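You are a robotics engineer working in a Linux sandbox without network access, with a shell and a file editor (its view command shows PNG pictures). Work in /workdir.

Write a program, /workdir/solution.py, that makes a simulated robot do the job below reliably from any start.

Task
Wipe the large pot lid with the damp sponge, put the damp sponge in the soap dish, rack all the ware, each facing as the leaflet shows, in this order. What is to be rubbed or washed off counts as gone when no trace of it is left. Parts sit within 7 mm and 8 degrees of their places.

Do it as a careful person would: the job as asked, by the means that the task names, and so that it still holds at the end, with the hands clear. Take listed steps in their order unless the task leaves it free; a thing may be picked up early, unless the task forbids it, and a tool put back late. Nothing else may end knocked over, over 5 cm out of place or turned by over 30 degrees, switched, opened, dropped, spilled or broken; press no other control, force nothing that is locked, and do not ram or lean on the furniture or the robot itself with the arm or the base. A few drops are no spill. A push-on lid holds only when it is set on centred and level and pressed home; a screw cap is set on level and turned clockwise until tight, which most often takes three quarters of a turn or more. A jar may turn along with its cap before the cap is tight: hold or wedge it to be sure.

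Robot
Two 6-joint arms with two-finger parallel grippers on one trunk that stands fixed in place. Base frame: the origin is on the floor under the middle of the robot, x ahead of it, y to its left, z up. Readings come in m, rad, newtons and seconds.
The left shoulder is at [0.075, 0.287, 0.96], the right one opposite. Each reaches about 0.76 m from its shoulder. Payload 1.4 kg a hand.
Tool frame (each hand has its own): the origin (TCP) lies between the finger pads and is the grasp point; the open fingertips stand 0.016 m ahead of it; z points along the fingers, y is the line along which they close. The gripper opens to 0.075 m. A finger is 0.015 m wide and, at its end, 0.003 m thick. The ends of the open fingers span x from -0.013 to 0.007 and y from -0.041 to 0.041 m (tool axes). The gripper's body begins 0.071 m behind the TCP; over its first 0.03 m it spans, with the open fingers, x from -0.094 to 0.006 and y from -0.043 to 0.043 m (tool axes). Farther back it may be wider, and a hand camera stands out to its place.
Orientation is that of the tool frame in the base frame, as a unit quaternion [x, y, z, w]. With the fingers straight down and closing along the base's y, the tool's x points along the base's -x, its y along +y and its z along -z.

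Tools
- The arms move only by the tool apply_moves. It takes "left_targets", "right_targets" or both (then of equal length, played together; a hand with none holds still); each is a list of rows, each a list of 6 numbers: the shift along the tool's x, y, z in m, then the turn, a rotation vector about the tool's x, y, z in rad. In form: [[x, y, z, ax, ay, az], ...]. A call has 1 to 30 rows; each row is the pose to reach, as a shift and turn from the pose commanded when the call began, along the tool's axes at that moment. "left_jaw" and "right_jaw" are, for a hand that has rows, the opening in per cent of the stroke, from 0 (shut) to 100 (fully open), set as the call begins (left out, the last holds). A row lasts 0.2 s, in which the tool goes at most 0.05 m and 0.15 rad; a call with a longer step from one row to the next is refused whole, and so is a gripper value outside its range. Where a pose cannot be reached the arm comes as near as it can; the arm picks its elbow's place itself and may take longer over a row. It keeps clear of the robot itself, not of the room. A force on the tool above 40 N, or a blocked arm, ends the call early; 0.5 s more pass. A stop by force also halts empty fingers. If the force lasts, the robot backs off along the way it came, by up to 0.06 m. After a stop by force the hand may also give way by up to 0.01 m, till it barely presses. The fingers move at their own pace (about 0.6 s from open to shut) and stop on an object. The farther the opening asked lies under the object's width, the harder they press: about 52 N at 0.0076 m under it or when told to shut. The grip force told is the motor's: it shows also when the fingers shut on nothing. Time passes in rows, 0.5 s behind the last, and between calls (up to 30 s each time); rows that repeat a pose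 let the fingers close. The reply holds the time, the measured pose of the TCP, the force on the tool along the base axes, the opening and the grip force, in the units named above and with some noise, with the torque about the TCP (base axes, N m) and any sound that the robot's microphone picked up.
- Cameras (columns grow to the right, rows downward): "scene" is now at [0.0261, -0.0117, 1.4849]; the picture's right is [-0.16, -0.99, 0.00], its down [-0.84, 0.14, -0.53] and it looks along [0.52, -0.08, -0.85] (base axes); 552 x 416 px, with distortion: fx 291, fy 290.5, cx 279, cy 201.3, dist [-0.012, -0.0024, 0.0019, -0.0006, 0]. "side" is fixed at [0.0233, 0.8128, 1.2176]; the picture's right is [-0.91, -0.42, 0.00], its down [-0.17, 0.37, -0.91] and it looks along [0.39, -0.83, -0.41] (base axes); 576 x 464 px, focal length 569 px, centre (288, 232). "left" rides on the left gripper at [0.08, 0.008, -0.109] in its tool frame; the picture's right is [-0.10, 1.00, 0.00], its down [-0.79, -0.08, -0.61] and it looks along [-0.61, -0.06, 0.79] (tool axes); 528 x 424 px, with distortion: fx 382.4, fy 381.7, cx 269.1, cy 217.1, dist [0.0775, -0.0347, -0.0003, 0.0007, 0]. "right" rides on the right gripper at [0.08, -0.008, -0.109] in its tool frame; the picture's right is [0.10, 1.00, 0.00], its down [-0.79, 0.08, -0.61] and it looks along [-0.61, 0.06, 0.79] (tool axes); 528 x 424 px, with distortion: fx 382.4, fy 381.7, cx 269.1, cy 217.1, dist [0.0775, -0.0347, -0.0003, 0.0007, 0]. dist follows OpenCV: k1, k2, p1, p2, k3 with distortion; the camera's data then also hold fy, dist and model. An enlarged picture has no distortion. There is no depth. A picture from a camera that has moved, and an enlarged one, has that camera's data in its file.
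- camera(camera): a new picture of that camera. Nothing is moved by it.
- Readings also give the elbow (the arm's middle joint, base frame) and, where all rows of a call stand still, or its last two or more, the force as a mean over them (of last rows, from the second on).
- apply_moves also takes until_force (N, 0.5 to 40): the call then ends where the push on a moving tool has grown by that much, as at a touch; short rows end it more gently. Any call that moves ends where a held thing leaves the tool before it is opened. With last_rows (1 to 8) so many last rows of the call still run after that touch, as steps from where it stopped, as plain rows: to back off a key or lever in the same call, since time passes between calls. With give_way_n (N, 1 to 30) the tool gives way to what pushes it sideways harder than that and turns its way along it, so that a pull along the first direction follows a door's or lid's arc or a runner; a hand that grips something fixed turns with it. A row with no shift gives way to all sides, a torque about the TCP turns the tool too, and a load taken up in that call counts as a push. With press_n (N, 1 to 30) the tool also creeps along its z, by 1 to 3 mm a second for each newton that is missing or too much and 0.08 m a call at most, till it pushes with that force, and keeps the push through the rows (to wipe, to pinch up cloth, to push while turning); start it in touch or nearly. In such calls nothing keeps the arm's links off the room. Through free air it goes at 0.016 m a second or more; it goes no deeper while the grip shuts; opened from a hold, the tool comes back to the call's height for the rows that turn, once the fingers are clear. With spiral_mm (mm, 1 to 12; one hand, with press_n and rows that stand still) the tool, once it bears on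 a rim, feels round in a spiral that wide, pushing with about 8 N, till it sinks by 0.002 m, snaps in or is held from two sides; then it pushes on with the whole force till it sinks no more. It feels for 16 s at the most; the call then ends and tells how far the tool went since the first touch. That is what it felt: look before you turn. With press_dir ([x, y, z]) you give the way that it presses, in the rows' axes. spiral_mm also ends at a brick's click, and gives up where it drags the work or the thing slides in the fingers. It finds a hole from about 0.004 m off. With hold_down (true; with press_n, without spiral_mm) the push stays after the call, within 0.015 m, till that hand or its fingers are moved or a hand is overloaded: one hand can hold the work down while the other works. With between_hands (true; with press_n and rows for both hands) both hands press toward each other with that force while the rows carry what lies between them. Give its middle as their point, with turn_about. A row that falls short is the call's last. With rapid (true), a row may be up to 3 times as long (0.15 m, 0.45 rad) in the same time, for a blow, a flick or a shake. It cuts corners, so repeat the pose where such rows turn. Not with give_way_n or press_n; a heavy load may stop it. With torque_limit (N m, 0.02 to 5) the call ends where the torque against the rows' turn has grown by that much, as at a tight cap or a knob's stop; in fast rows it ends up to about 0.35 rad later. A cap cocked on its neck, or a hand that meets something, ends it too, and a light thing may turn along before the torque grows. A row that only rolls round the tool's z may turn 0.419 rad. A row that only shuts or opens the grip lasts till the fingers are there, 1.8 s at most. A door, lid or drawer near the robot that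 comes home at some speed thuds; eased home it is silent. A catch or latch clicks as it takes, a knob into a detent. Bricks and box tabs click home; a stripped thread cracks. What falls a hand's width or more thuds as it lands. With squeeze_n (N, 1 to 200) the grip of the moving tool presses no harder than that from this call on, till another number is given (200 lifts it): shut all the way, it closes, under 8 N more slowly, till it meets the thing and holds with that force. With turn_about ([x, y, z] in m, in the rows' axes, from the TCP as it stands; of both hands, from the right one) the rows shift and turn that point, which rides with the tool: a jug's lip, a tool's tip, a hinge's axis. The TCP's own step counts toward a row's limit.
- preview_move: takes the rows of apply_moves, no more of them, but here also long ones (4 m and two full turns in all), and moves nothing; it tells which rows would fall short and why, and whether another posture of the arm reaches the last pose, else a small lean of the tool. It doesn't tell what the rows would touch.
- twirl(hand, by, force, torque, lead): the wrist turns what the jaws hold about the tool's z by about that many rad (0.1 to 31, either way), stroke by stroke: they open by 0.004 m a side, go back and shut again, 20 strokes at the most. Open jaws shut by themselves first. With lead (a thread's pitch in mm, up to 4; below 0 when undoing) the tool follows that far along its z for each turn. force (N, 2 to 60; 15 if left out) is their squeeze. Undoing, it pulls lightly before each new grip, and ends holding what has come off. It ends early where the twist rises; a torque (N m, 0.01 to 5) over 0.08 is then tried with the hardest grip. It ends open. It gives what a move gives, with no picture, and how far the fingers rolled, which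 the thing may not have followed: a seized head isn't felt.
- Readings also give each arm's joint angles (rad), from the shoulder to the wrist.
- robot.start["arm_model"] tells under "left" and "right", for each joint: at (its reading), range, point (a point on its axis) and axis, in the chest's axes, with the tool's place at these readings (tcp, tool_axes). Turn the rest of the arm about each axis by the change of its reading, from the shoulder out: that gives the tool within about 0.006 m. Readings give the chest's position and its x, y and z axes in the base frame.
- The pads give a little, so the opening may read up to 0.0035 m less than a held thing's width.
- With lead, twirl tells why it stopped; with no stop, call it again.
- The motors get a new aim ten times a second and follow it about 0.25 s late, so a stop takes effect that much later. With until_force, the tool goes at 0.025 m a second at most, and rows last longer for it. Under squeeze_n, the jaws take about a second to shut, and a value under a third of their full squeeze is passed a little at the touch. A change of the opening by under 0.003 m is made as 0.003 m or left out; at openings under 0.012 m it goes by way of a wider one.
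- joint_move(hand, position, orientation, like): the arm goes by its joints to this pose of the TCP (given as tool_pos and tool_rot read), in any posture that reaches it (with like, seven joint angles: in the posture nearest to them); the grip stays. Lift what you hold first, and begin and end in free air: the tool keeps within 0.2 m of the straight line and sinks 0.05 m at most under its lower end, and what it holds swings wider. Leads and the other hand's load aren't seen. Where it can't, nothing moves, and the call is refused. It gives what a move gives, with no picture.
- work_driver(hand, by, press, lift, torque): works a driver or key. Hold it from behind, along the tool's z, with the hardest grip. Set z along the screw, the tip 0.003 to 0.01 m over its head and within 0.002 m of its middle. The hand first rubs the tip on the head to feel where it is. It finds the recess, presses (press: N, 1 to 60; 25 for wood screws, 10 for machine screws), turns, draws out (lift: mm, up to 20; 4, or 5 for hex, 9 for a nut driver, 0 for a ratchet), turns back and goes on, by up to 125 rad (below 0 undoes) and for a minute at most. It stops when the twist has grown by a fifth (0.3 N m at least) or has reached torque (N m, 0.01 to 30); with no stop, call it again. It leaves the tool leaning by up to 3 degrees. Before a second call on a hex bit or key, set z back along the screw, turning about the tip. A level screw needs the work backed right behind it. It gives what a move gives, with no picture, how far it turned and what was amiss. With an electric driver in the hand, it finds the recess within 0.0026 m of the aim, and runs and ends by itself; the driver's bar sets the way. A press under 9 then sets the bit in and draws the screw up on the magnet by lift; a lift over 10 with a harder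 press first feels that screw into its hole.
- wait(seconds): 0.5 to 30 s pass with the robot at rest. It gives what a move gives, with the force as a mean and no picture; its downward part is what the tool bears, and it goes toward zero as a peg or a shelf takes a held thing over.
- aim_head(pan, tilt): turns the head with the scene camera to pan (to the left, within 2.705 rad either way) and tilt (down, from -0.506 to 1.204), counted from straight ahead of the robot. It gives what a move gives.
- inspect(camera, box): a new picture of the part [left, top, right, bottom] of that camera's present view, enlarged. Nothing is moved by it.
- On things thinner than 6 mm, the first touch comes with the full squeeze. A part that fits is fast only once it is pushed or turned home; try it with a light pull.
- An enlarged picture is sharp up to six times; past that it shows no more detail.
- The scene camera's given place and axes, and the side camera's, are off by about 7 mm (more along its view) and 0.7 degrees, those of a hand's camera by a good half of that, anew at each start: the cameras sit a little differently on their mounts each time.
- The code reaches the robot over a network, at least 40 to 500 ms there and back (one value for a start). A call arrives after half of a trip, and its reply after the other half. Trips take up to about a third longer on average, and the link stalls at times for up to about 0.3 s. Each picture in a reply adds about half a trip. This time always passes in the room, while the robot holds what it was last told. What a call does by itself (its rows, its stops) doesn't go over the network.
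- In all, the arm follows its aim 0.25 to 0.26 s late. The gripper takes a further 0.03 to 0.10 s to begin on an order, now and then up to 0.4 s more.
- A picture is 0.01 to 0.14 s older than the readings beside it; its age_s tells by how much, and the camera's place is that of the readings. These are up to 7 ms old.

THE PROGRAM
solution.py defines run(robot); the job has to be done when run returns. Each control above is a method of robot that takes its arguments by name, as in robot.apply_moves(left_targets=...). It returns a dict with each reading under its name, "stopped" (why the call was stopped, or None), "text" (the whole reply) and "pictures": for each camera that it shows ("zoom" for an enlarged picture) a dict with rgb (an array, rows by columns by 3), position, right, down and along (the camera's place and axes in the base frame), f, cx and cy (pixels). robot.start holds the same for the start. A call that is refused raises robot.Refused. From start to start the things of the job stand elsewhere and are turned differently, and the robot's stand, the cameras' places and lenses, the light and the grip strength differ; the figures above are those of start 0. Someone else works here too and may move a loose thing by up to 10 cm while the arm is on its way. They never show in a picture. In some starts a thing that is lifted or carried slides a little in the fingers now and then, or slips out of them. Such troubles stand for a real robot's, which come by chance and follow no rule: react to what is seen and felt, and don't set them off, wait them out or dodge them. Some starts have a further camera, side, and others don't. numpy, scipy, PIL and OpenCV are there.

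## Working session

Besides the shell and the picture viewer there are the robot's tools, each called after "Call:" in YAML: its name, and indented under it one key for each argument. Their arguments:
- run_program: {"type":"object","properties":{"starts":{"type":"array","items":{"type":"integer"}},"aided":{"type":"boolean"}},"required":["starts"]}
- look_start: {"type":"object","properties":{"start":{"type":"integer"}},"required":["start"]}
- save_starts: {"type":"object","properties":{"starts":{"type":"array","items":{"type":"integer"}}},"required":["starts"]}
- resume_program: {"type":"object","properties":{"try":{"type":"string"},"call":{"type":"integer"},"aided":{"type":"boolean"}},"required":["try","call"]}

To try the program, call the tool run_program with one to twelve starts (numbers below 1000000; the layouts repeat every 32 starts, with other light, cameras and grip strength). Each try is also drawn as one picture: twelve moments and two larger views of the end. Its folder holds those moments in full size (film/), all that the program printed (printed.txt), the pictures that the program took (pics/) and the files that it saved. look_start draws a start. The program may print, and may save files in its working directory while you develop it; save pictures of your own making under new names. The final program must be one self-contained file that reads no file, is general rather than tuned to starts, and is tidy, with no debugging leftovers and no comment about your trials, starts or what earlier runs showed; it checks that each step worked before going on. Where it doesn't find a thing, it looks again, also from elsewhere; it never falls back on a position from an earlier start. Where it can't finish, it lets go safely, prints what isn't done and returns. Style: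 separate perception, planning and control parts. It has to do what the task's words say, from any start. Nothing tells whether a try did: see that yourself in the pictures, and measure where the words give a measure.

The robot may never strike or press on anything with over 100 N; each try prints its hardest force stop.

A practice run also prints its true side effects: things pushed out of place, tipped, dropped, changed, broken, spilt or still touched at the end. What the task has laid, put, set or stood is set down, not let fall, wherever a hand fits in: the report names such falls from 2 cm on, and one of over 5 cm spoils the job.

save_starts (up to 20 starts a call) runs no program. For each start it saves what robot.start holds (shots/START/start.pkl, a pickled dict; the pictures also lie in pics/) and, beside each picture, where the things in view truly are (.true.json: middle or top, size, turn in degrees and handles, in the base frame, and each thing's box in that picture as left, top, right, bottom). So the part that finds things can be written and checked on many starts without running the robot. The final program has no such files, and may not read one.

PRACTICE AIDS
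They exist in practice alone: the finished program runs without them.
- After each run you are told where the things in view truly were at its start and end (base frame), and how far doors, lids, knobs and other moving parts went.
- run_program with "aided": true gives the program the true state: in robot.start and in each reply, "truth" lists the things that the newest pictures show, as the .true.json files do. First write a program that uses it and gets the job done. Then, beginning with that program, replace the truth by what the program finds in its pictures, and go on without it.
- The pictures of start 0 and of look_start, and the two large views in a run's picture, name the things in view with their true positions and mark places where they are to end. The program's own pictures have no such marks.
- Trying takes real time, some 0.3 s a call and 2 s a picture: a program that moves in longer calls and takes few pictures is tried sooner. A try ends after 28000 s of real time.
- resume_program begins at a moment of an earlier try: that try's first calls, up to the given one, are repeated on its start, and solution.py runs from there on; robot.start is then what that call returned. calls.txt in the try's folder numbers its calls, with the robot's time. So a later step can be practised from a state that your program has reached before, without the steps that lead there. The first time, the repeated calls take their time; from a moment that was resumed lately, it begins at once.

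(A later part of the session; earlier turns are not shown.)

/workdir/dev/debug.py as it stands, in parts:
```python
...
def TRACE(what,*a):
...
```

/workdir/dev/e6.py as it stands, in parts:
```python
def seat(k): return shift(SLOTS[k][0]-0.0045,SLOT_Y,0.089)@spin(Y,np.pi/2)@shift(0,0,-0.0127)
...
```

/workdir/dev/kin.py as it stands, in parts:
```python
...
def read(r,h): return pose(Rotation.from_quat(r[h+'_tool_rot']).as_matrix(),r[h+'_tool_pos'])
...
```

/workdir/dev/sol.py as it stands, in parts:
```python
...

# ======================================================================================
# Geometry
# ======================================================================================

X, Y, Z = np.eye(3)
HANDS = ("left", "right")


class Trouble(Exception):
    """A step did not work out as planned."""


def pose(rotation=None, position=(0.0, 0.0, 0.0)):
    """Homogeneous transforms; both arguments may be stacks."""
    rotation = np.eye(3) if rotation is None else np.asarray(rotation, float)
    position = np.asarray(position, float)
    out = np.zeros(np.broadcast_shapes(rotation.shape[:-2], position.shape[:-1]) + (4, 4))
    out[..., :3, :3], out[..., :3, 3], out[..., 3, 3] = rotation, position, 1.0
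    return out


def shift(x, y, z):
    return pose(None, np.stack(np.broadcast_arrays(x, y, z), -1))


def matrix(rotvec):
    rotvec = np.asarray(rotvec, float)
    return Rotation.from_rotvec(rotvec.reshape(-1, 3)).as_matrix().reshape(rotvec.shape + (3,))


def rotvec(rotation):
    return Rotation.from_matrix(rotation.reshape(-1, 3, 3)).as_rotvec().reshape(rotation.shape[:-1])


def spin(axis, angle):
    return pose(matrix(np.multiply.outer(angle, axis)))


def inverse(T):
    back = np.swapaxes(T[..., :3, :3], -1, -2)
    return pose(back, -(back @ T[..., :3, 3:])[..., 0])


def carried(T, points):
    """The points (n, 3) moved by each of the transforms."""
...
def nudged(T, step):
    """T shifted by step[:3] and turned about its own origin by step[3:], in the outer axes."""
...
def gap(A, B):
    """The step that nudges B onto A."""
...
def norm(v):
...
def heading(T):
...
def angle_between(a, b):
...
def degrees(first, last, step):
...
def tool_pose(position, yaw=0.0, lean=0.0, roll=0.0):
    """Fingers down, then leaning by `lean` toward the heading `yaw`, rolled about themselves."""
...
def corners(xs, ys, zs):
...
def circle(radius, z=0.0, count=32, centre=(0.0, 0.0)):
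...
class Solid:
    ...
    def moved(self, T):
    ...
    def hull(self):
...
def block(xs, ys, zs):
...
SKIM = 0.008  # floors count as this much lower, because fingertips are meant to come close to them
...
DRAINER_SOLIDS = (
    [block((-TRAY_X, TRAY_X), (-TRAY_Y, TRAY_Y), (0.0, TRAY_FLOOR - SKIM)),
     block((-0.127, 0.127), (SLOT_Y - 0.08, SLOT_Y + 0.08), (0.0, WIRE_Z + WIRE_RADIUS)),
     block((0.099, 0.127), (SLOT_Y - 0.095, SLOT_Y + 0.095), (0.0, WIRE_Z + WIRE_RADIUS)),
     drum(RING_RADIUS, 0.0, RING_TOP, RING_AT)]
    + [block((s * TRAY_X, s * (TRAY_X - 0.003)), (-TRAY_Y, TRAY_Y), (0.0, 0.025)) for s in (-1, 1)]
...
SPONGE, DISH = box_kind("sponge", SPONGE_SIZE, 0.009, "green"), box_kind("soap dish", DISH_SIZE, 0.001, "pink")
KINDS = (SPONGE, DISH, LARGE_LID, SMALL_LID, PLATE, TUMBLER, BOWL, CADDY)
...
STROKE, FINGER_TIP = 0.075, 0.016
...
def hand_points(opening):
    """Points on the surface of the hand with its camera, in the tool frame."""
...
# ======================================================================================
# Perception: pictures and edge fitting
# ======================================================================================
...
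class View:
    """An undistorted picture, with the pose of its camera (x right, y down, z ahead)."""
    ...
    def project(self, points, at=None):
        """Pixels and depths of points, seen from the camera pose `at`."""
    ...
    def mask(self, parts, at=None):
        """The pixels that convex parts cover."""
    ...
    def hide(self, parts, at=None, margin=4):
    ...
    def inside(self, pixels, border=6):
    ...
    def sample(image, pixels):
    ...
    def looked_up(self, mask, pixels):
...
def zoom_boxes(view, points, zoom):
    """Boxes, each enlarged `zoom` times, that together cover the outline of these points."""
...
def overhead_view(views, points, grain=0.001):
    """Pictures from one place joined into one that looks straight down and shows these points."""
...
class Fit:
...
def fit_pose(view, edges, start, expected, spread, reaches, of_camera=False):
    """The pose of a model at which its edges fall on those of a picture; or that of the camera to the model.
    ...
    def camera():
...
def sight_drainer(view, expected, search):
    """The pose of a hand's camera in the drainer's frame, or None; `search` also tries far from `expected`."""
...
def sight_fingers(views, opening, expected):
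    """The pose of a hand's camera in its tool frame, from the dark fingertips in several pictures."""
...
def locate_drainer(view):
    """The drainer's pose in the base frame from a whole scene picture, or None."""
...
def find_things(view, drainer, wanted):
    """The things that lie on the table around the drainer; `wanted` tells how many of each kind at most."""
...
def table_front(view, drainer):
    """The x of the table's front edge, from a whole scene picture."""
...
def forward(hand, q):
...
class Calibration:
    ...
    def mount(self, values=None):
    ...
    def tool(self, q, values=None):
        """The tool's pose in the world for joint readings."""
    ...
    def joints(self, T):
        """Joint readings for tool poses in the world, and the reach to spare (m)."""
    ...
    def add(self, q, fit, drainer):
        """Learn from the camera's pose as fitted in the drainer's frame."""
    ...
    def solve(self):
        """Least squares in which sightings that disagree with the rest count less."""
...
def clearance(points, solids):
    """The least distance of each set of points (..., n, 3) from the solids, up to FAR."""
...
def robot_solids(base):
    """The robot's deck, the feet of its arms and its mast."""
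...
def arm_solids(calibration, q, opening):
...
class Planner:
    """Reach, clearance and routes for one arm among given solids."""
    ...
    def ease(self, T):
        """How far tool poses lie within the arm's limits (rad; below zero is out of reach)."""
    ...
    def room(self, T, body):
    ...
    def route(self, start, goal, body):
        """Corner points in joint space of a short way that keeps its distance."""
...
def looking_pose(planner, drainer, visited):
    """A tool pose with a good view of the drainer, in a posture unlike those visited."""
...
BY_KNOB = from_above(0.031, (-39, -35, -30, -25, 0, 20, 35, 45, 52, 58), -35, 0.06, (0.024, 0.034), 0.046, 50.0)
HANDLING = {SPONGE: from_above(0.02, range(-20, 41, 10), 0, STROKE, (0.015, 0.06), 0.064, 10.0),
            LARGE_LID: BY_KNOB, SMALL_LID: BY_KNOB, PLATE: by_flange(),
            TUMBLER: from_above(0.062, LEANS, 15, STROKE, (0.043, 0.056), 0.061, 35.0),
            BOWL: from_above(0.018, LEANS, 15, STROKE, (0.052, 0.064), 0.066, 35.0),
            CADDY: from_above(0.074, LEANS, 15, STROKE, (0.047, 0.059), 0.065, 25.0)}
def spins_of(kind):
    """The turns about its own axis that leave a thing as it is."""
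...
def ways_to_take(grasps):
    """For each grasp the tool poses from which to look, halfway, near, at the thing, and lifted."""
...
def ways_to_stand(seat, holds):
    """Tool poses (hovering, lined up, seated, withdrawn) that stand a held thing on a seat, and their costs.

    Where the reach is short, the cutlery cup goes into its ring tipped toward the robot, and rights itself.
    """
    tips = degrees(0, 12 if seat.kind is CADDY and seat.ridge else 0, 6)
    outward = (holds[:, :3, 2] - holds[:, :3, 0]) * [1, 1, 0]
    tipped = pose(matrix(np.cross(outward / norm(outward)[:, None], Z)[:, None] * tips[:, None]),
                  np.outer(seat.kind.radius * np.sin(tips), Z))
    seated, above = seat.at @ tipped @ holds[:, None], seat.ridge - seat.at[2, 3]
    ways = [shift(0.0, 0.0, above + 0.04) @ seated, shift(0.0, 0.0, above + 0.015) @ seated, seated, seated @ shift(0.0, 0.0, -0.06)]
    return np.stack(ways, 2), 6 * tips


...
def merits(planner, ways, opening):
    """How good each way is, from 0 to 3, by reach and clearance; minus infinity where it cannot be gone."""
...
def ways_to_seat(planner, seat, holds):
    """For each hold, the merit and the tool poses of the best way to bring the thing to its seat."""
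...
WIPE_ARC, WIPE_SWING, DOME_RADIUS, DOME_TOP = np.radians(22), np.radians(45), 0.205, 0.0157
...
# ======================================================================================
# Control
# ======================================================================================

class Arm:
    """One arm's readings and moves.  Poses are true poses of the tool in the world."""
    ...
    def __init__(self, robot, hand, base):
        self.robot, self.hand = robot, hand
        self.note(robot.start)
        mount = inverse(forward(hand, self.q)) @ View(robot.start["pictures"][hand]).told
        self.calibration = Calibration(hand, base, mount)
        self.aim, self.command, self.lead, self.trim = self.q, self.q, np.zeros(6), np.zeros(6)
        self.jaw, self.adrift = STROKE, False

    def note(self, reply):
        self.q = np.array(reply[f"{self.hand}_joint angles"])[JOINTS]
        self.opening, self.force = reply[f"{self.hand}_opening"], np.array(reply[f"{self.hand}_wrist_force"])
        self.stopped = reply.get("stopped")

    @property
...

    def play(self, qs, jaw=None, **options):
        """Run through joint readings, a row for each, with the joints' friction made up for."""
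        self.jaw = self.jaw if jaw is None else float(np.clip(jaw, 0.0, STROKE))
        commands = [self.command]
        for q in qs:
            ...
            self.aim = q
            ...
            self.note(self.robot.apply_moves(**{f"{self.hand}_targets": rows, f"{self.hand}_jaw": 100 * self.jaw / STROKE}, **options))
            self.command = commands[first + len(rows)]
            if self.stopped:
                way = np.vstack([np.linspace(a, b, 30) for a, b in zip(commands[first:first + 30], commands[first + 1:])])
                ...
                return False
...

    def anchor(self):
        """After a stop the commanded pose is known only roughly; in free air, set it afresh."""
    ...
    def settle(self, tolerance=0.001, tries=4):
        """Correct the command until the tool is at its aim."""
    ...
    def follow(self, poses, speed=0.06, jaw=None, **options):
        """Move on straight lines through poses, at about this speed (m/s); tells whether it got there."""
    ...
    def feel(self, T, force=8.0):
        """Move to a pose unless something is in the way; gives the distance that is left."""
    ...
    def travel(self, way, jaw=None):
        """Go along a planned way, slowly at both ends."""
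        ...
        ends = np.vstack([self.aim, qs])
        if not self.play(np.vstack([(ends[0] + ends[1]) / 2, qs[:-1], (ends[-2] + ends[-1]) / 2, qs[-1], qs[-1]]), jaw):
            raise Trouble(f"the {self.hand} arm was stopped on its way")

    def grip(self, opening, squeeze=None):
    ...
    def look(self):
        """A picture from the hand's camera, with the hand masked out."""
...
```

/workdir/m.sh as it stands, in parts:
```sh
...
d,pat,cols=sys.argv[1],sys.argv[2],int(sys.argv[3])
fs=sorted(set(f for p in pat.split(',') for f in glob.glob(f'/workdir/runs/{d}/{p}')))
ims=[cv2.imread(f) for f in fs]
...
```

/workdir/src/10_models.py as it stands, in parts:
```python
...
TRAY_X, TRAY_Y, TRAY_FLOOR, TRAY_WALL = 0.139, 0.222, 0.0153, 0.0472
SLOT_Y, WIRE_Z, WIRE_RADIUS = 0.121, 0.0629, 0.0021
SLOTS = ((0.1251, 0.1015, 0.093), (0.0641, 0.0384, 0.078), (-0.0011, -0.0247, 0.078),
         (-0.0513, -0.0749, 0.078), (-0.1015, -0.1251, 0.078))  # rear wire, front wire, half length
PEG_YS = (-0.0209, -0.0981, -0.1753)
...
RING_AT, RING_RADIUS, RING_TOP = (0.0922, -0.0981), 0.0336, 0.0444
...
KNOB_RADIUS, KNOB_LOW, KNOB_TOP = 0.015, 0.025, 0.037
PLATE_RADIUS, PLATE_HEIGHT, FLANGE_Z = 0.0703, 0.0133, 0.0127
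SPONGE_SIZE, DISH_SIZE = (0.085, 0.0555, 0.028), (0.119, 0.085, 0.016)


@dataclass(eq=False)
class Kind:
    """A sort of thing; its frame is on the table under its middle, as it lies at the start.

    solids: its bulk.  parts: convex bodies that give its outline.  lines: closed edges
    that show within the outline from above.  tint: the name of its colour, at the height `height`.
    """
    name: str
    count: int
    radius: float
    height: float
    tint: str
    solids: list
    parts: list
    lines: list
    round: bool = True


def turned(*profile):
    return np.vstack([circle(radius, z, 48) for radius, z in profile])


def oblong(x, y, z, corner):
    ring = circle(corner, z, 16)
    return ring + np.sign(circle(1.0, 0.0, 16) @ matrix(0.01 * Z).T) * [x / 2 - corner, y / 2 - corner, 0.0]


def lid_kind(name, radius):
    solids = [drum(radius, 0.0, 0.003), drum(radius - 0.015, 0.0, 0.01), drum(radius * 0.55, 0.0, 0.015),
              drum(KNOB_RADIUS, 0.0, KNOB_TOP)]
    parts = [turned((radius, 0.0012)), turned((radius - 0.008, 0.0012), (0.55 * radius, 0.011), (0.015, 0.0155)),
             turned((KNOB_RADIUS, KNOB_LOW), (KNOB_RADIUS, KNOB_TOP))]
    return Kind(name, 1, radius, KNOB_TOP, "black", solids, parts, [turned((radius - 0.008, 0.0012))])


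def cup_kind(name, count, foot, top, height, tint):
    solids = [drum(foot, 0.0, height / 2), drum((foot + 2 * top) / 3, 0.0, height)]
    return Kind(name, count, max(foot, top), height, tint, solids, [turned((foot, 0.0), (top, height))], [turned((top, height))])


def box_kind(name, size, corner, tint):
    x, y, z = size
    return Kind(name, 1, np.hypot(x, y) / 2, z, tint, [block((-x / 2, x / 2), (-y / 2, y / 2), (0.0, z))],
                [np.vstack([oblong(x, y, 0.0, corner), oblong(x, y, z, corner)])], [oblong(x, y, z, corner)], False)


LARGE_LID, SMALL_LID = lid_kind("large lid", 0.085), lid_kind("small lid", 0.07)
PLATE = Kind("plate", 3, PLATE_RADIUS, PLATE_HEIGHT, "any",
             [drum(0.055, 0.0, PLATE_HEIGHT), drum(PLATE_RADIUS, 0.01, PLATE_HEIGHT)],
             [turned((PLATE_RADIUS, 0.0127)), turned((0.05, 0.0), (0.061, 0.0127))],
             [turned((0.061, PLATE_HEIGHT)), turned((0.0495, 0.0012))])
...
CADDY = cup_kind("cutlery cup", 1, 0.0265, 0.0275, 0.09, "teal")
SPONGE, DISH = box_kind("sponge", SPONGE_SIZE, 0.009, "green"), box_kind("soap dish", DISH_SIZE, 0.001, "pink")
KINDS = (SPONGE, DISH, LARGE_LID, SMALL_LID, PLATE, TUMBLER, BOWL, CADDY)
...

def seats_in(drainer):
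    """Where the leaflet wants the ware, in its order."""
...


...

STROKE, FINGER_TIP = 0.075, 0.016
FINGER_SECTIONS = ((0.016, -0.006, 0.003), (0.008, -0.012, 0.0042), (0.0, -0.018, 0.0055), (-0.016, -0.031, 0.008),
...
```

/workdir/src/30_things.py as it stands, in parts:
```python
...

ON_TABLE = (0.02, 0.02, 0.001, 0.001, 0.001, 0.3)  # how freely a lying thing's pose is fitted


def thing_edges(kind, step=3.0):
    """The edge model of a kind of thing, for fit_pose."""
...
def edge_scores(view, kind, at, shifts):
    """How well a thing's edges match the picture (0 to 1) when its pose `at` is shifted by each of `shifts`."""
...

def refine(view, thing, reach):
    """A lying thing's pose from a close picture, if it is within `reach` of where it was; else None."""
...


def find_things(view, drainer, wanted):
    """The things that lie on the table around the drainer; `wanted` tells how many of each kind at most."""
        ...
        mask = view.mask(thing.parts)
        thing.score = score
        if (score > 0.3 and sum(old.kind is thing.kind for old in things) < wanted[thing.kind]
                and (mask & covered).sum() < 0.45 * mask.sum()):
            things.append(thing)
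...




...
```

```bash
cd /workdir && python3 - <<'E'
# ---------- models
p='src/10_models.py';s=open(p).read()
s=s.replace('''def box_kind(name, size, corner, tint):
    x, y, z = size
    return Kind(name, 1, np.hypot(x, y) / 2, z, tint, [block((-x / 2, x / 2), (-y / 2, y / 2), (0.0, z))],
                [np.vstack([oblong(x, y, 0.0, corner), oblong(x, y, z, corner)])], [oblong(x, y, z, corner)], False)
''','''def box_kind(name, size, corner, tint, hollow=False):
    x, y, z = size
    solids = [block((-x / 2, x / 2), (-y / 2, y / 2), (0.0, DISH_FLOOR if hollow else z))]
    for s in (-1, 1) if hollow else ():
        solids += [block((s * x / 2, s * (x / 2 - 0.002)), (-y / 2, y / 2), (0.0, z)),
                   block((-x / 2, x / 2), (s * y / 2, s * (y / 2 - 0.002)), (0.0, z))]
    return Kind(name, 1, np.hypot(x, y) / 2, z, tint, solids,
                [np.vstack([oblong(x, y, 0.0, corner), oblong(x, y, z, corner)])], [oblong(x, y, z, corner)], False)
''')
s=s.replace('''SPONGE_SIZE, DISH_SIZE = (0.085, 0.0555, 0.028), (0.119, 0.085, 0.016)''','''DOME_RADIUS, DOME_TOP = 0.205, 0.0157
SPONGE_SIZE, DISH_SIZE, DISH_FLOOR = (0.085, 0.0555, 0.028), (0.119, 0.085, 0.016), 0.002''')
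s=s.replace('''box_kind("soap dish", DISH_SIZE, 0.001, "pink")''','''box_kind("soap dish", DISH_SIZE, 0.001, "pink", True)''')
a=s.index('@dataclass(eq=False)\nclass Seat');b=s.index('def seats_in');c=s.index('@dataclass(eq=False)\nclass Thing');d=s.index('STROKE, FINGER_TIP')
thing='''@dataclass(eq=False)
class Thing:
    """A thing and its pose in the world; `seat` is the final place that it has been put in."""
    kind: Kind
    at: np.ndarray
    seat: "Seat" = None

    @property
    def solids(self):
        return [solid.moved(self.at) for solid in self.kind.solids]

    @property
    def parts(self):
        return [carried(self.at, part) for part in self.kind.parts]


@dataclass(eq=False)
class Seat:
    """A pose that a thing is to take; `ridge` is the height of what surrounds it or goes into it there.

    host: the loose thing that bears it there.  racked: whether the drainer does.
    """
    kind: Kind
    at: np.ndarray
    ridge: float = 0.0
    any_way_round: bool = True
    host: Thing = None
    racked: bool = False


def seats_in(drainer):
    """Where the leaflet wants the ware, in its order."""
    slots = [shift(rear - 0.0045, SLOT_Y, 0.089 if k else 0.1035) for k, (rear, _, _) in enumerate(SLOTS)]
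    places = ([(kind, slot @ spin(-Y, np.pi / 2), WIRE_Z) for kind, slot in zip((LARGE_LID, SMALL_LID), slots)]
              + [(PLATE, slot @ spin(Y, np.pi / 2) @ shift(0.0, 0.0, -FLANGE_Z), WIRE_Z) for slot in slots[2:]]
              + [(kind, shift(x, y, TRAY_FLOOR), top)
                 for kind, (x, _, _, top) in ((TUMBLER, TALL_PEG), (BOWL, SHORT_PEG)) for y in PEG_YS]
              + [(CADDY, shift(*RING_AT, TRAY_FLOOR), RING_TOP)])
    return [Seat(kind, drainer @ at, ridge, racked=True) for kind, at, ridge in places]


def seat_in_dish(dish):
    return Seat(SPONGE, dish.at @ shift(0.0, 0.0, DISH_FLOOR), dish.kind.height, host=dish)


def sponge_on_dome(angles, slope):
    """Poses of the sponge, in the large lid's frame, that lie on the dome with one end toward the knob."""
    return (shift(0.0, 0.0, DOME_TOP - DOME_RADIUS) @ spin(Z, angles) @ spin(Y, slope)
            @ shift(0.064 - DOME_RADIUS * slope, 0.0, DOME_RADIUS) @ spin(Z, np.pi))


def seat_on_dome(lid, facing):
    """The sponge at rest on the large lid and the table, on the side of the heading `facing`."""
    return Seat(SPONGE, pose(None, lid.at[:3, 3]) @ sponge_on_dome(facing, np.radians(10)), KNOB_TOP, host=lid)


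'''
s=s[:a]+thing+s[d:]
open(p,'w').write(s)

# ---------- perception of things
p='src/30_things.py';s=open(p).read()
s=s.replace('''ON_TABLE = (0.02, 0.02, 0.001, 0.001, 0.001, 0.3)  # how freely a lying thing's pose is fitted


''','')
a=s.index('def refine');b=s.index('def find_things')
s=s[:a]+'''def best_fit(view, kind, guesses, shifts, spread):
    """The pose of a thing that lies near one of the guesses, shifted by one of the shifts; or None."""
    scores = np.array([edge_scores(view, kind, at, shifts) for at in guesses]) - 2 * norm(shifts)
    guess, step = np.unravel_index(scores.argmax(), scores.shape)
    at = fit_pose(view, thing_edges(kind), pose(None, shifts[step]) @ guesses[guess], guesses[guess], spread, (5, 3, 3, 3)).at
    score = edge_scores(view, kind, at, np.zeros((1, 3)))[0]
    TRACE("fit", view, kind, guesses[len(guesses) // 2], at, score)
    return at if score > 0.35 else None


def sight_lying(view, thing, reach):
    """A lying thing's pose from a close picture, if it is within `reach` of where it was; else None."""
    steps, loose = np.arange(-reach, reach + 1e-6, 0.001), 0.02 if thing.kind is SPONGE else 0.001
    guesses = thing.at @ spin(Z, np.zeros(1) if thing.kind.round else degrees(-12, 12, 3))
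    return best_fit(view, thing.kind, guesses, corners(steps, steps, (-0.004, 0.0, 0.004)),
                    (0.02, 0.02, 0.001, loose, loose, 0.001 if thing.kind.round else 0.3))


def sight_held(view, kind, in_hand):
    """The pose of a held thing in the tool frame, from a view whose pose is given in that frame; or None."""
    steps = np.arange(-0.014, 0.0141, 0.001)
    return best_fit(view, kind, spin(Y, degrees(-14, 14, 2)) @ in_hand, corners(steps, (0.0,), steps),
                    (0.008, 0.001, 0.008, 0.01, 0.05, 0.01))


def is_seated(view, seat):
    """Whether a picture shows a thing in this seat."""
    steps, loose = np.arange(-0.008, 0.0081, 0.002), seat.kind is SPONGE
    guesses = seat.at @ spin(Z, degrees(-12, 12, 4) if loose else np.zeros(1))
    at = best_fit(view, seat.kind, guesses, corners(steps, steps, (-0.002, 0.0, 0.002)), (0.004, 0.05))
    return (at is not None and norm(at[:3, 3] - seat.at[:3, 3]) < (0.016 if loose else 0.009)
            and angle_between(at[:3, 2], seat.at[:3, 2]) < np.radians(10))


def yellowness(view, lid, angles):
    """How much yellower the middle ring of the dome is than its borders, at these angles of the lid; NaN where unseen."""
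    radii = np.array([[0.026, 0.028, 0.03], [0.045, 0.048, 0.051], [0.063, 0.065, 0.067]]).ravel()
    points = carried(lid.at @ spin(Z, angles), np.c_[radii, 0 * radii, DOME_TOP - radii ** 2 / (2 * DOME_RADIUS)])
    pixels = view.project(points)[0]
    colours = view.sample(view.smooth, pixels)
    seen = view.inside(pixels) & ~view.looked_up(view.hidden, pixels) & (colours.max(-1) < 245)
    tone = np.where(seen, np.log((colours[..., 0] + 10) / (colours[..., 2] + 10)), np.nan)
    return tone.reshape(-1, 3, 3).mean(2) @ [-0.5, 1.0, -0.5]


def find_stain(view, lid):
    """The angle of the stain's middle in the lid's frame, or None if no stain stands out."""
    angles = degrees(0, 357, 3)
    stained = np.nan_to_num(yellowness(view, lid, angles)) > 0.08
    if stained.sum() < 15:
        return None
    middle = np.angle(np.exp(1j * angles[stained]).sum())
    offsets = np.angle(np.exp(1j * (angles[stained] - middle)))
    return middle + np.percentile(offsets[np.abs(offsets) < 1.9], (4, 96)).mean()


def is_clean(view, lid):
    """Whether no trace of yellow shows on the arc about the lid's x."""
    tones = yellowness(view, lid, degrees(-54, 54, 2))
    tones = tones[np.isfinite(tones)]
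    TRACE("clean", view, tones)
    return len(tones) > 12 and np.median(tones) < 0.015


'''+s[b:]
s=s.replace('''        thing.score = score
''','')
s=s.replace('''                and (mask & covered).sum() < 0.45 * mask.sum()):''','''                and (thing.kind is SPONGE or (mask & covered).sum() < 0.45 * mask.sum())):''')
open(p,'w').write(s)
E
cd dev; grep -n "done" ../src/*.py | cut -c1-160
```

```text
../src/80_job.py:83:        view, done = overhead_view(self.zoomed(area), area), [thing for thing in self.things if thing.done]
../src/80_job.py:84:        for thing in done:
../src/80_job.py:86:        wanted = {kind: kind.count - sum(thing.kind is kind for thing in done) for kind in KINDS}
../src/80_job.py:87:        self.things = done + find_things(view, self.drainer, wanted)
```

```bash
cd /workdir && grep -n "^def \|^class " src/10_models.py src/30_things.py src/60_grasps.py | cut -c1-150
```

```text
src/10_models.py:16:def drainer_white_parts():
src/10_models.py:59:class Kind:
src/10_models.py:76:def turned(*profile):
src/10_models.py:80:def oblong(x, y, z, corner):
src/10_models.py:85:def lid_kind(name, radius):
src/10_models.py:93:def cup_kind(name, count, foot, top, height, tint):
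src/10_models.py:98:def box_kind(name, size, corner, tint, hollow=False):
src/10_models.py:121:class Thing:
src/10_models.py:137:class Seat:
src/10_models.py:150:def seats_in(drainer):
src/10_models.py:161:def seat_in_dish(dish):
src/10_models.py:165:def sponge_on_dome(angles, slope):
src/10_models.py:171:def seat_on_dome(lid, facing):
src/10_models.py:182:def fingertip_parts(opening):
src/10_models.py:189:def hand_parts(opening):
src/10_models.py:198:def hand_points(opening):
src/30_things.py:5:def thing_edges(kind, step=3.0):
src/30_things.py:19:def edge_scores(view, kind, at, shifts):
src/30_things.py:30:def tints(view):
src/30_things.py:41:def sightings(view, kind, spots, tint=None):
src/30_things.py:61:def best_fit(view, kind, guesses, shifts, spread):
src/30_things.py:71:def sight_lying(view, thing, reach):
src/30_things.py:79:def sight_held(view, kind, in_hand):
src/30_things.py:86:def is_seated(view, seat):
src/30_things.py:95:def yellowness(view, lid, angles):
src/30_things.py:106:def find_stain(view, lid):
src/30_things.py:117:def is_clean(view, lid):
src/30_things.py:125:def find_things(view, drainer, wanted):
src/30_things.py:144:def table_front(view, drainer):
src/60_grasps.py:9:class Handling:
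src/60_grasps.py:20:def from_above(height, leans, best, *rest):
src/60_grasps.py:26:def by_flange():
src/60_grasps.py:44:def spins_of(kind):
src/60_grasps.py:49:def ways_to_take(grasps):
src/60_grasps.py:57:def ways_to_stand(seat, holds):
src/60_grasps.py:71:def ways_to_slot(seat, holds):
src/60_grasps.py:92:def merits(planner, ways, opening):
src/60_grasps.py:100:def ways_to_seat(planner, seat, holds):
src/60_grasps.py:110:def both(first, second):
src/60_grasps.py:116:class Plan:
src/60_grasps.py:126:def best_of(plans):
src/60_grasps.py:130:def plan_move(planner, thing, seats):
src/60_grasps.py:143:def free_spots(kind, front, drainer, solids):
src/60_grasps.py:156:def sponge_on_dome(angles):
src/60_grasps.py:163:class WipePlan:
src/60_grasps.py:170:def wipe_plans(wiping, holding, hold, places):
```

```bash
cd /workdir && python3 - <<'E'
p='src/60_grasps.py';s=open(p).read()
s=s[:s.index('def both(')]
s=s.replace('''    tips = degrees(0, 12 if seat.kind is CADDY and seat.ridge else 0, 6)
''','''    if seat.kind is PLATE:
        pinch = holds @ shift(0.0, 0.0, FINGER_TIP)
        holds = nudged(pinch, np.c_[np.zeros((len(holds), 3)), np.cross(Z, pinch[:, :3, 2]) * np.radians(30)]) @ shift(0.0, 0.0, -FINGER_TIP)
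    tips = degrees(0, 12 if seat.kind is CADDY and seat.racked else 0, 6)
''')
open(p,'w').write(s)
open('src/65_strategy.py','w').write('''# ======================================================================================
# Planning: which hand moves what, and in which order
# ======================================================================================

GOOD = 1.2  # the merit from which a plan is taken without looking further


class Site:
    """What is where on the table, and how the arms stand to it."""

    def __init__(self, base, calibrations):
        self.base, self.calibrations = base, calibrations
        self.drainer, self.front, self.things = None, None, []

    def loose(self, kind):
        return [thing for thing in self.things if thing.kind is kind and thing.seat is None]

    def the(self, kind):
        if not self.loose(kind):
            raise Trouble(f"the {kind.name} is not in sight")
        return self.loose(kind)[0]

    def obstacles(self, but=(), more=()):
        """The solids on the table, without some things and with others that are not there yet."""
        x = self.drainer[0, 3]
        return ([block((x + 0.17, 1.3), (-0.9, 0.35), (0.0, 0.3))] + [solid.moved(self.drainer) for solid in DRAINER_SOLIDS]
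                + [solid for thing in self.things + list(more) if thing not in but for solid in thing.solids])

    def planner(self, hand, but=(), more=()):
        if self.drainer is None:
            solids = [block((0.1, 1.2), (-1.0, 1.0), (-0.1, 0.1))]
        else:
            solids = [block((self.front - 0.02, 1.3), (-1.0, 1.0), (-0.1, -SKIM))] + self.obstacles(but, more)
        return Planner(self.calibrations[hand], robot_solids(self.base) + solids)

    def free_spots(self, thing, step, but=(), more=()):
        """Poses on the table where a thing would stand clear, the nearest to it first."""
        (x, y, _), radius = self.drainer[:3, 3], thing.kind.radius
        spots = corners(np.arange(self.front + 0.75 * radius, x + 0.1, step), y + np.arange(-0.52, 0.53, step), (0.0,))
        rings = np.vstack([circle(radius, 0.006, 24), circle(radius / 2, 0.006, 8)])
        spots = spots[clearance(spots[:, None] + rings, self.obstacles((thing, *but), more)) > 0.013]
        return pose(None, spots[np.argsort(norm(spots - thing.at[:3, 3]))])


@dataclass
class Move:
    """A hand, its grasp on a thing, how the thing then hangs in it (both in the thing's frame), and where it goes."""
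    merit: float
    hand: str
    thing: Thing
    grasp: np.ndarray
    hold: np.ndarray
    seat: Seat = None


def both(first, second):
    """The merit of two steps, mostly that of the worse."""
    return 0.6 * np.minimum(first, second) + 0.2 * (first + second)


def best_of(moves):
    return max((move for move in moves if move and move.merit > -np.inf), key=lambda move: move.merit, default=None)


def seat_on_table(kind, at):
    return Seat(kind, at, 0.07 if kind is PLATE else 0.0, kind.round)


def prospects(site, thing, places, seat, more=()):
    """For each pose at which a thing might lie, the best move that takes it from there to a seat, or None."""
    handling, spins, found = HANDLING[thing.kind], spins_of(thing.kind), [None] * len(places)
    for hand in HANDS:
        planner = site.planner(hand, (thing,), more)
        for grasp, hold, cost in zip(handling.grasps, handling.holds, handling.costs):
            turns = spins[(planner.ease(places[:, None] @ spins @ grasp) > 0).any(0)]
            seating = ways_to_seat(planner, seat, turns @ hold)[0] if len(turns) else np.zeros(0)
            turns, seating = turns[seating > -np.inf], seating[seating > -np.inf]
            if len(turns):
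                scores = both(merits(planner, ways_to_take(places[:, None] @ turns @ grasp), handling.jaw), seating) - cost
                found = [best_of([old, Move(row.max(), hand, thing, turns[row.argmax()] @ grasp, turns[row.argmax()] @ hold, seat)])
                         for old, row in zip(found, scores)]
    return found


def direct_move(site, thing, seat):
    return prospects(site, thing, thing.at[None], seat)[0]


def plan_moves(site, things, seat):
    """The moves that bring one of these things to a seat: one, or two by way of a free spot; none if there is no way."""
    direct = best_of(direct_move(site, thing, seat) for thing in things)
    plans = [[direct]] if direct else []
    for thing in things:
        if plans and worth(plans[-1]) > GOOD:
            break
        places = site.free_spots(thing, 0.04)
        if not thing.kind.round:
            places = (places[:, None] @ spin(Z, degrees(0, 135, 45))).reshape(-1, 4, 4)
        ahead = [(move, at) for move, at in zip(prospects(site, thing, places, seat), places) if move]
        for second, at in sorted(ahead, key=lambda found: -found[0].merit)[:16:2]:
            first = direct_move(site, thing, seat_on_table(thing.kind, at))
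            if first:
                plans = sorted(plans + [[first, second]], key=worth)
                if first.merit > min(second.merit, 2.0):
                    break
    return max(plans, key=worth, default=[])


def worth(moves):
    return min(move.merit for move in moves) - 0.4 * (len(moves) - 1)


def access(site, seat, more=()):
    """How well any hand can get at a seat, from -2 (not at all) up to GOOD."""
    handling, best = HANDLING[seat.kind], -2.0
    for hand in HANDS:
        planner = site.planner(hand, more=more)
        for k in np.argsort(handling.costs):
            best = max(best, ways_to_seat(planner, seat, handling.holds[k:k + 1])[0][0] - handling.costs[k])
            if best > GOOD:
                return GOOD
    return best


def next_moves(site, seats):
    """The moves for the first of these seats that can be filled well, and without barring the way to another."""
    plans = []
    for seat in seats:
        moves = plan_moves(site, site.loose(seat.kind), seat)
        if moves:
            filled = [Thing(seat.kind, seat.at)]
            harms = [access(site, other) - after for other in seats if other is not seat
                     for after in [access(site, other, filled)] if after < GOOD]
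            if worth(moves) > GOOD and max(harms, default=0.0) < 0.25:
                return moves
            plans.append((worth(moves) - 3 * max(harms, default=0.0), moves))
    return max(plans, key=lambda plan: plan[0], default=(0.0, []))[1]


# ----- wiping

WIPE_ARC, WIPE_SWING, WIPE_SLOPE = np.radians(20), np.radians(23), np.radians(14)


@dataclass
class WipePlan:
    """Where the lid is to lie, with x toward the wiping hand; how that holds the sponge, and the other the knob."""
    merit: float
    wiper: str
    holder: str
    at: np.ndarray
    hold: np.ndarray
    knob_grasp: np.ndarray

    def stroke(self, angles, height):
        return shift(0.0, 0.0, height) @ self.at @ sponge_on_dome(angles, WIPE_SLOPE) @ self.hold

    def aside(self, distance):
        """Where the wiping hand waits."""
        return self.stroke(0.0, 0.06) @ shift(0.0, 0.0, -distance)

    def on_knob(self, angles):
        return self.at @ spin(Z, angles) @ self.knob_grasp


def wipe_plan(site, wiper, holder, hold, places, costs):
    """The best plan to wipe the lid at one of these poses with this hold on the sponge, or None."""
    moved = site.loose(LARGE_LID) + site.loose(SPONGE)
    wiping, holding = site.planner(wiper, moved), site.planner(holder, moved)
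    grasps, swings = spin(Z, degrees(150, 210, 15)) @ BY_KNOB.grasps[1], np.array([-WIPE_SWING, 0.0, WIPE_SWING])
    local = WipePlan(0.0, wiper, holder, np.eye(4), hold, grasps[:, None])
    strokes = np.concatenate([local.stroke(np.array([-WIPE_ARC, 0.0, WIPE_ARC]), 0.0), [local.aside(0.04)]])
    ways = places[:, None, None] @ np.concatenate([ways_to_take(grasps)[:, :-1], local.on_knob(swings)], 1)
    near = (wiping.ease(places[:, None] @ strokes).min(-1) > 0) & (holding.ease(ways).min(-1).max(-1) > 0)
    held = merits(holding, ways[near], BY_KNOB.jaw) - [0.3, 0.1, 0.0, 0.1, 0.3]
    scores = both(merits(wiping, places[near, None] @ strokes, 0.04), held.max(-1, initial=-np.inf)) - costs[near]
    for k in np.argsort(-scores)[:np.isfinite(scores).sum()]:
        plan = WipePlan(scores[k], wiper, holder, places[near][k], hold, grasps[held[k].argmax()])
        other = [solid for q in holding.calibration.joints(plan.on_knob(swings))[0] for solid in arm_solids(holding.calibration, q, 0.046)]
        if Planner(wiping.calibration, other).room(plan.at @ strokes, hand_points(0.04)).min() > 0.018:
            return plan
    return None


def covers(at, sponge):
    """Whether the large lid, laid at this pose, would come too near the sponge."""
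    return clearance(carried(at, np.vstack([circle(r, 0.006) for r in (0.04, LARGE_LID.radius)])), sponge.solids) < 0.01


def plan_wipe(site):
    """Where and how to wipe; it costs merit if the lid has to be moved for it, or the sponge."""
    lid, sponge = site.the(LARGE_LID), site.the(SPONGE)
    spots = np.concatenate([[shift(*lid.at[:2, 3], 0.0)], site.free_spots(lid, 0.02, (sponge,))])
    costs, headings = 0.3 * (np.arange(len(spots)) > 0) + 0.6 * covers(spots, sponge), spin(Z, degrees(0, 345, 15))
    places, costs = (spots[:, None] @ headings).reshape(-1, 4, 4), np.repeat(costs, len(headings))
    holds = HANDLING[SPONGE].grasps[[5, 6, 4]]
    plan = best_of(wipe_plan(site, wiper, holder, hold, places, costs + 0.4 * k)
                   for wiper, holder in (HANDS, HANDS[::-1]) for k, hold in enumerate(holds))
    if plan is None:
        raise Trouble("there is no room for both hands at the lid")
    return plan


def move_aside(site, sponge, plan):
    """A move that takes the sponge out of the lid's way, to where it can be taken again."""
    lid, moves = Thing(LARGE_LID, plan.at), []
    for spot in site.free_spots(sponge, 0.03, more=(lid,))[:24]:
        for at in spot @ spin(Z, degrees(0, 135, 45)):
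            onward = prospects(site, sponge, at[None], seat_on_dome(lid, heading(plan.at)), (lid,))[0]
            move = onward and direct_move(site, sponge, seat_on_table(SPONGE, at))
            if move:
                moves.append(replace(move, merit=both(move.merit, onward.merit)))
        if moves and best_of(moves).merit > 2.0:
            break
    return best_of(moves)


def grip_for_wiping(site, sponge, plan):
    """The move by which the wiping hand takes the sponge, where it lies, in its hold for wiping; or None."""
    grasps = spins_of(SPONGE) @ plan.hold
    scores = merits(site.planner(plan.wiper, (sponge,)), ways_to_take(sponge.at @ grasps), STROKE)
    return best_of(Move(score, plan.wiper, sponge, grasp, grasp) for score, grasp in zip(scores, grasps))


''')

p='src/70_control.py';s=open(p).read()
s=s.replace('''        self.stopped = reply.get("stopped")
''','''        self.stopped, self.fell_short = reply.get("stopped"), "out of reach" in reply.get("text", "")
''')
s=s.replace('''            self.command = commands[first + len(rows)]
''','''            self.command, self.adrift = commands[first + len(rows)], self.adrift or self.fell_short
''')
s=s.replace('''        if not self.play(np.vstack([(ends[0] + ends[1]) / 2, qs[:-1], (ends[-2] + ends[-1]) / 2, qs[-1], qs[-1]]), jaw):
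            raise Trouble(f"the {self.hand} arm was stopped on its way")
''','''        rows = np.vstack([(ends[0] + ends[1]) / 2, qs[:-1], (ends[-2] + ends[-1]) / 2, qs[-1], qs[-1]])
        if not self.play(rows, jaw) or self.miss > 0.035:
            raise Trouble(f"the {self.hand} arm was stopped on its way")
''')
s=s.replace('''    def play(self''','''    @property
    def miss(self):
        return norm(gap(forward(self.hand, self.aim), forward(self.hand, self.q))[:3])

    def play(self''')
open(p,'w').write(s)

open('src/80_workplace.py','w').write('''# ======================================================================================
# Control: moving among the things, and keeping track of them
# ======================================================================================

TABLE_HEIGHT = 0.742
PARKED = {"left": tool_pose((0.2, 0.55, 0.24), 1.0), "right": tool_pose((0.17, -0.58, 0.24), -1.1)}


class Workplace:
    """Keeps the site up to date and brings the arms to poses in it."""

    def __init__(self, robot):
        base = shift(0.0, 0.0, -TABLE_HEIGHT)
        self.robot, self.scene = robot, None
        self.arms = {hand: Arm(robot, hand, base) for hand in HANDS}
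        self.site = Site(base, {hand: arm.calibration for hand, arm in self.arms.items()})

    # ----- moves

    def planner(self, hand):
        """A planner that also knows the other arm as it stands, and what that holds."""
        other = self.arms[HANDS[1 - HANDS.index(hand)]]
        planner = self.site.planner(hand, [arm.held for arm in self.arms.values()],
                                    [Thing(other.held.kind, other.at @ other.in_hand)] if other.held else [])
        planner.solids += arm_solids(other.calibration, other.q, other.opening)
        return planner

    def go(self, hand, T, jaw=None):
        """Travel to a tool pose, clear of everything."""
        arm, planner = self.arms[hand], self.planner(hand)
        body = hand_points(arm.opening if arm.held else max(arm.opening, jaw or 0.0))
        if arm.held:
            body = np.vstack([body] + [carried(arm.in_hand, solid.hull()) for solid in arm.held.kind.solids])
        arm.anchor()
        if planner.ease(T) < -0.1 or planner.room(T, body) < -0.004:
            raise Trouble(f"the {hand} hand cannot get there")
        arm.travel(planner.route(arm.aim, arm.calibration.joints(T)[0], body), jaw)

    def park(self, *hands):
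        for hand in hands or sorted(HANDS, key=lambda hand: -self.arms[hand].at[2, 3]):
            if not self.arms[hand].held and norm(gap(self.arms[hand].at, PARKED[hand])[:3]) > 0.05:
                self.go(hand, PARKED[hand])

    # ----- the scene camera

    def overhead(self, area):
        """A sharp view of an area, joined from enlarged pictures of the scene camera."""
        views = [View(self.robot.inspect(camera="scene", box=box)["pictures"]["zoom"]) for box in zoom_boxes(self.scene, area, 4)]
        for view in views:
            view.at = self.scene.at @ inverse(self.scene.told) @ view.told
        return overhead_view(views, area)

    def find_drainer(self):
        """Fix the world frame on the drainer."""
        self.scene = View(self.robot.camera(camera="scene")["pictures"]["scene"])
        site, found = self.site, locate_drainer(self.scene)
        if found is None:
            raise Trouble("the drainer is not in sight")
        level = shift(0.0, 0.0, -found[2, 3])
        self.scene.at = level @ self.scene.told
        view = self.overhead(carried(level @ found, corners((-0.16, 0.16), (-0.24, 0.24), (0.0, 0.07))))
        upright = shift(*found[:2, 3], 0.0) @ spin(Z, heading(found))
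        fit = fit_pose(view, drainer_edges, inverse(level @ found) @ view.at, inverse(upright) @ view.at,
                       (0.02, 0.015), (6, 4, 3, 2, 2, 2), True)
        found = inverse(level) @ view.at @ inverse(fit.at)
        site.drainer, site.base = shift(*found[:2, 3], 0.0) @ spin(Z, heading(found)), shift(0.0, 0.0, -found[2, 3])
        self.scene.at = site.drainer @ inverse(found) @ self.scene.told
        site.front = table_front(self.scene, site.drainer)
        for arm in self.arms.values():
            arm.calibration.base = site.base

    def survey(self, just_racked=None):
        """Find anew all that is not in the drainer; tells whether the thing just racked is seen in its seat."""
        self.park()
        site = self.site
        view = self.overhead(site.drainer[:3, 3] + corners((-0.4, 0.22), (-0.7, 0.7), (0.0, 0.09)))
        seated = just_racked is None or is_seated(view, just_racked.seat)
        racked = [thing for thing in site.things if thing.seat and (seated or thing is not just_racked)]
        for thing in racked:
            view.hide(thing.parts, margin=1)
        wanted = {kind: kind.count - sum(thing.kind is kind for thing in racked) for kind in KINDS}
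        site.things = racked + find_things(view, site.drainer, wanted)
        for lid in site.loose(LARGE_LID):
            self.stain = find_stain(view, lid)
            lid.at = lid.at @ spin(Z, self.stain or 0.0)
        TRACE("survey", view, seated)
        return seated

    # ----- the hands' cameras

    def sight(self, hand, view, search):
        """Improve an arm's calibration by a picture that shows the drainer."""
        arm, expected = self.arms[hand], inverse(self.site.drainer) @ view.at
        fit = sight_drainer(view, expected, search and len(arm.calibration.sightings) < 2) or search and sight_drainer(view, expected, True)
        if fit:
            arm.calibration.add(arm.q, fit, self.site.drainer)
        return fit

    def calibrate(self, hand):
        arm, views, visited = self.arms[hand], [], []
        while len(arm.calibration.sightings) < 7 or not arm.calibration.mount_fit:
            if len(views) > 16:
                raise Trouble(f"the {hand} camera does not make out the drainer")
            self.go(hand, looking_pose(self.planner(hand), self.site.drainer, visited), STROKE)
            visited.append(arm.q)
            views.append(arm.look())
            self.sight(hand, views[-1], True)
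            if len(views) > 3 and not arm.calibration.mount_fit:
                arm.calibration.mount_fit = sight_fingers(views, arm.opening, arm.calibration.nominal_mount)
                arm.calibration.solve()
        self.park(hand)


''')
import os;os.remove('src/80_job.py')
p='src/70_control.py';s=open(p).read()
s=s.replace('''        self.jaw, self.adrift = STROKE, False
''','''        self.jaw, self.adrift = STROKE, False
        self.held, self.in_hand = None, None  # a thing, and its pose in the tool frame
''')
s=s.replace("# Control\n","# Control: one arm\n")
open(p,'w').write(s)

open('src/85_steps.py','w').write('''# ======================================================================================
# Control: taking things and putting them down
# ======================================================================================

class Handler(Workplace):
    """Takes things and sets them down, and checks each of these steps."""

    def look_closely(self, hand, thing, reach):
        view = self.arms[hand].look()
        for arm in self.arms.values():
            if arm.held and arm.held is not thing:
                view.hide(Thing(arm.held.kind, arm.at @ arm.in_hand).parts)
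        at = sight_lying(view, thing, reach)
        if at is None:
            raise Trouble(f"the {thing.kind.name} is not where it was")
        thing.at = at

    def check_grip(self, hand):
        arm = self.arms[hand]
        least, most = HANDLING[arm.held.kind].widths
        if not least < arm.opening < most:
            name, arm.held = arm.held.kind.name, None
            raise Trouble(f"the {name} is not in the fingers")

    def shut_on(self, move):
        arm, handling = self.arms[move.hand], HANDLING[move.thing.kind]
        arm.settle()
        arm.grip(0.0, min(handling.squeeze, 15.0))
        arm.held, arm.in_hand = move.thing, inverse(move.hold)
        TRACE("shut", arm, move.thing)
        self.check_grip(move.hand)
        if move.thing.kind is not PLATE and handling.squeeze > 15.0:
            arm.grip(0.0, handling.squeeze)

    def grasp(self, move):
        """Close in on a thing, looking at it twice on the way, and shut the fingers on it."""
        hand, thing, arm = move.hand, move.thing, self.arms[move.hand]
        self.go(hand, ways_to_take(thing.at @ move.grasp)[0], HANDLING[thing.kind].jaw)
        self.look_closely(hand, thing, 0.02)
        arm.follow(ways_to_take(thing.at @ move.grasp)[1:3], 0.1)
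        arm.settle(0.0015)
        self.look_closely(hand, thing, 0.006)
        arm.follow([thing.at @ move.grasp @ shift(0.0, 0.0, -0.025)])
        if arm.feel(thing.at @ move.grasp) > 0.008:
            raise Trouble(f"the fingers do not get round the {thing.kind.name}")
        self.shut_on(move)

    def take(self, move):
        arm, thing = self.arms[move.hand], move.thing
        self.grasp(move)
        arm.follow([ways_to_take(thing.at @ move.grasp)[-1]], 0.05)
        arm.grip(0.0, HANDLING[thing.kind].squeeze)
        TRACE("lifted", arm, thing)
        self.check_grip(move.hand)

    def way_to(self, hand, seat):
        (merit,), (way,) = ways_to_seat(self.planner(hand), seat, inverse(self.arms[hand].in_hand)[None])
        if merit == -np.inf:
            raise Trouble(f"there is no way to the place of the {seat.kind.name}")
        return way

    def take_aim(self, hand, seat, way):
        """The way to a seat, corrected by a look at the held thing and at what is to bear it."""
        arm, was_in_hand, moved = self.arms[hand], self.arms[hand].in_hand, np.eye(4)
        view = arm.look()
        if seat.kind is not SPONGE:
            at, view.at = view.at, arm.calibration.mount()
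            seen, view.at = sight_held(view, seat.kind, arm.in_hand), at
            arm.in_hand = arm.in_hand if seen is None else seen
        if seat.host:
            was = seat.host.at
            self.look_closely(hand, seat.host, 0.02)
            moved = seat.host.at @ inverse(was)
            seat.at = moved @ seat.at
        if seat.racked:
            for thing in self.site.things:
                view.hide(Thing(thing.kind, arm.at @ arm.in_hand).parts if thing is arm.held else thing.parts, margin=6)
            fit = self.sight(hand, view, False)
            TRACE("sighted", arm, view, fit)
        return moved @ way @ was_in_hand @ inverse(arm.in_hand)

    def lower(self, hand, way):
        """Go down a way by feel; tells whether the held thing got to its end."""
        arm = self.arms[hand]
        arm.follow(way[:2])
        arm.settle()
        if arm.held.kind is PLATE:
            arm.grip(0.0, 25.0)
        for T in way[2:-1]:
            left = arm.feel(T, 10.0)
            TRACE("in", arm, arm.held, left)
            self.check_grip(hand)
            if left > 0.012:
                return False
        return True

    def put(self, hand, seat):
        arm, thing = self.arms[hand], self.arms[hand].held
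        for _ in range(3):
            way = self.way_to(hand, seat)
            self.go(hand, way[0])
            self.check_grip(hand)
            TRACE("hover", arm, thing)
            way = self.take_aim(hand, seat, way)
            if self.lower(hand, way):
                thing.at, thing.seat = (seat.at, seat) if seat.racked else (way[-2] @ arm.in_hand, None)
                if thing.kind is PLATE and not seat.racked:
                    thing.at = seat.at
                return self.let_go(hand, way[-1])
            arm.follow([shift(0.0, 0.0, way[0][2, 3] - arm.at[2, 3]) @ arm.at], 0.04)
        raise Trouble(f"the {thing.kind.name} does not go into its place")

    def let_go(self, hand, withdrawn):
        arm, thing = self.arms[hand], self.arms[hand].held
        arm.grip(HANDLING[thing.kind].release)
        arm.held = None
        arm.follow([withdrawn], 0.05)
        TRACE("out", arm, thing)

    def carry(self, move):
        if move is None:
            raise Trouble("a thing cannot be brought to its place")
        TRACE("move", move)
        self.park(*(hand for hand in HANDS if hand != move.hand))
        self.take(move)
        self.put(move.hand, move.seat)

    def set_down(self, hand):
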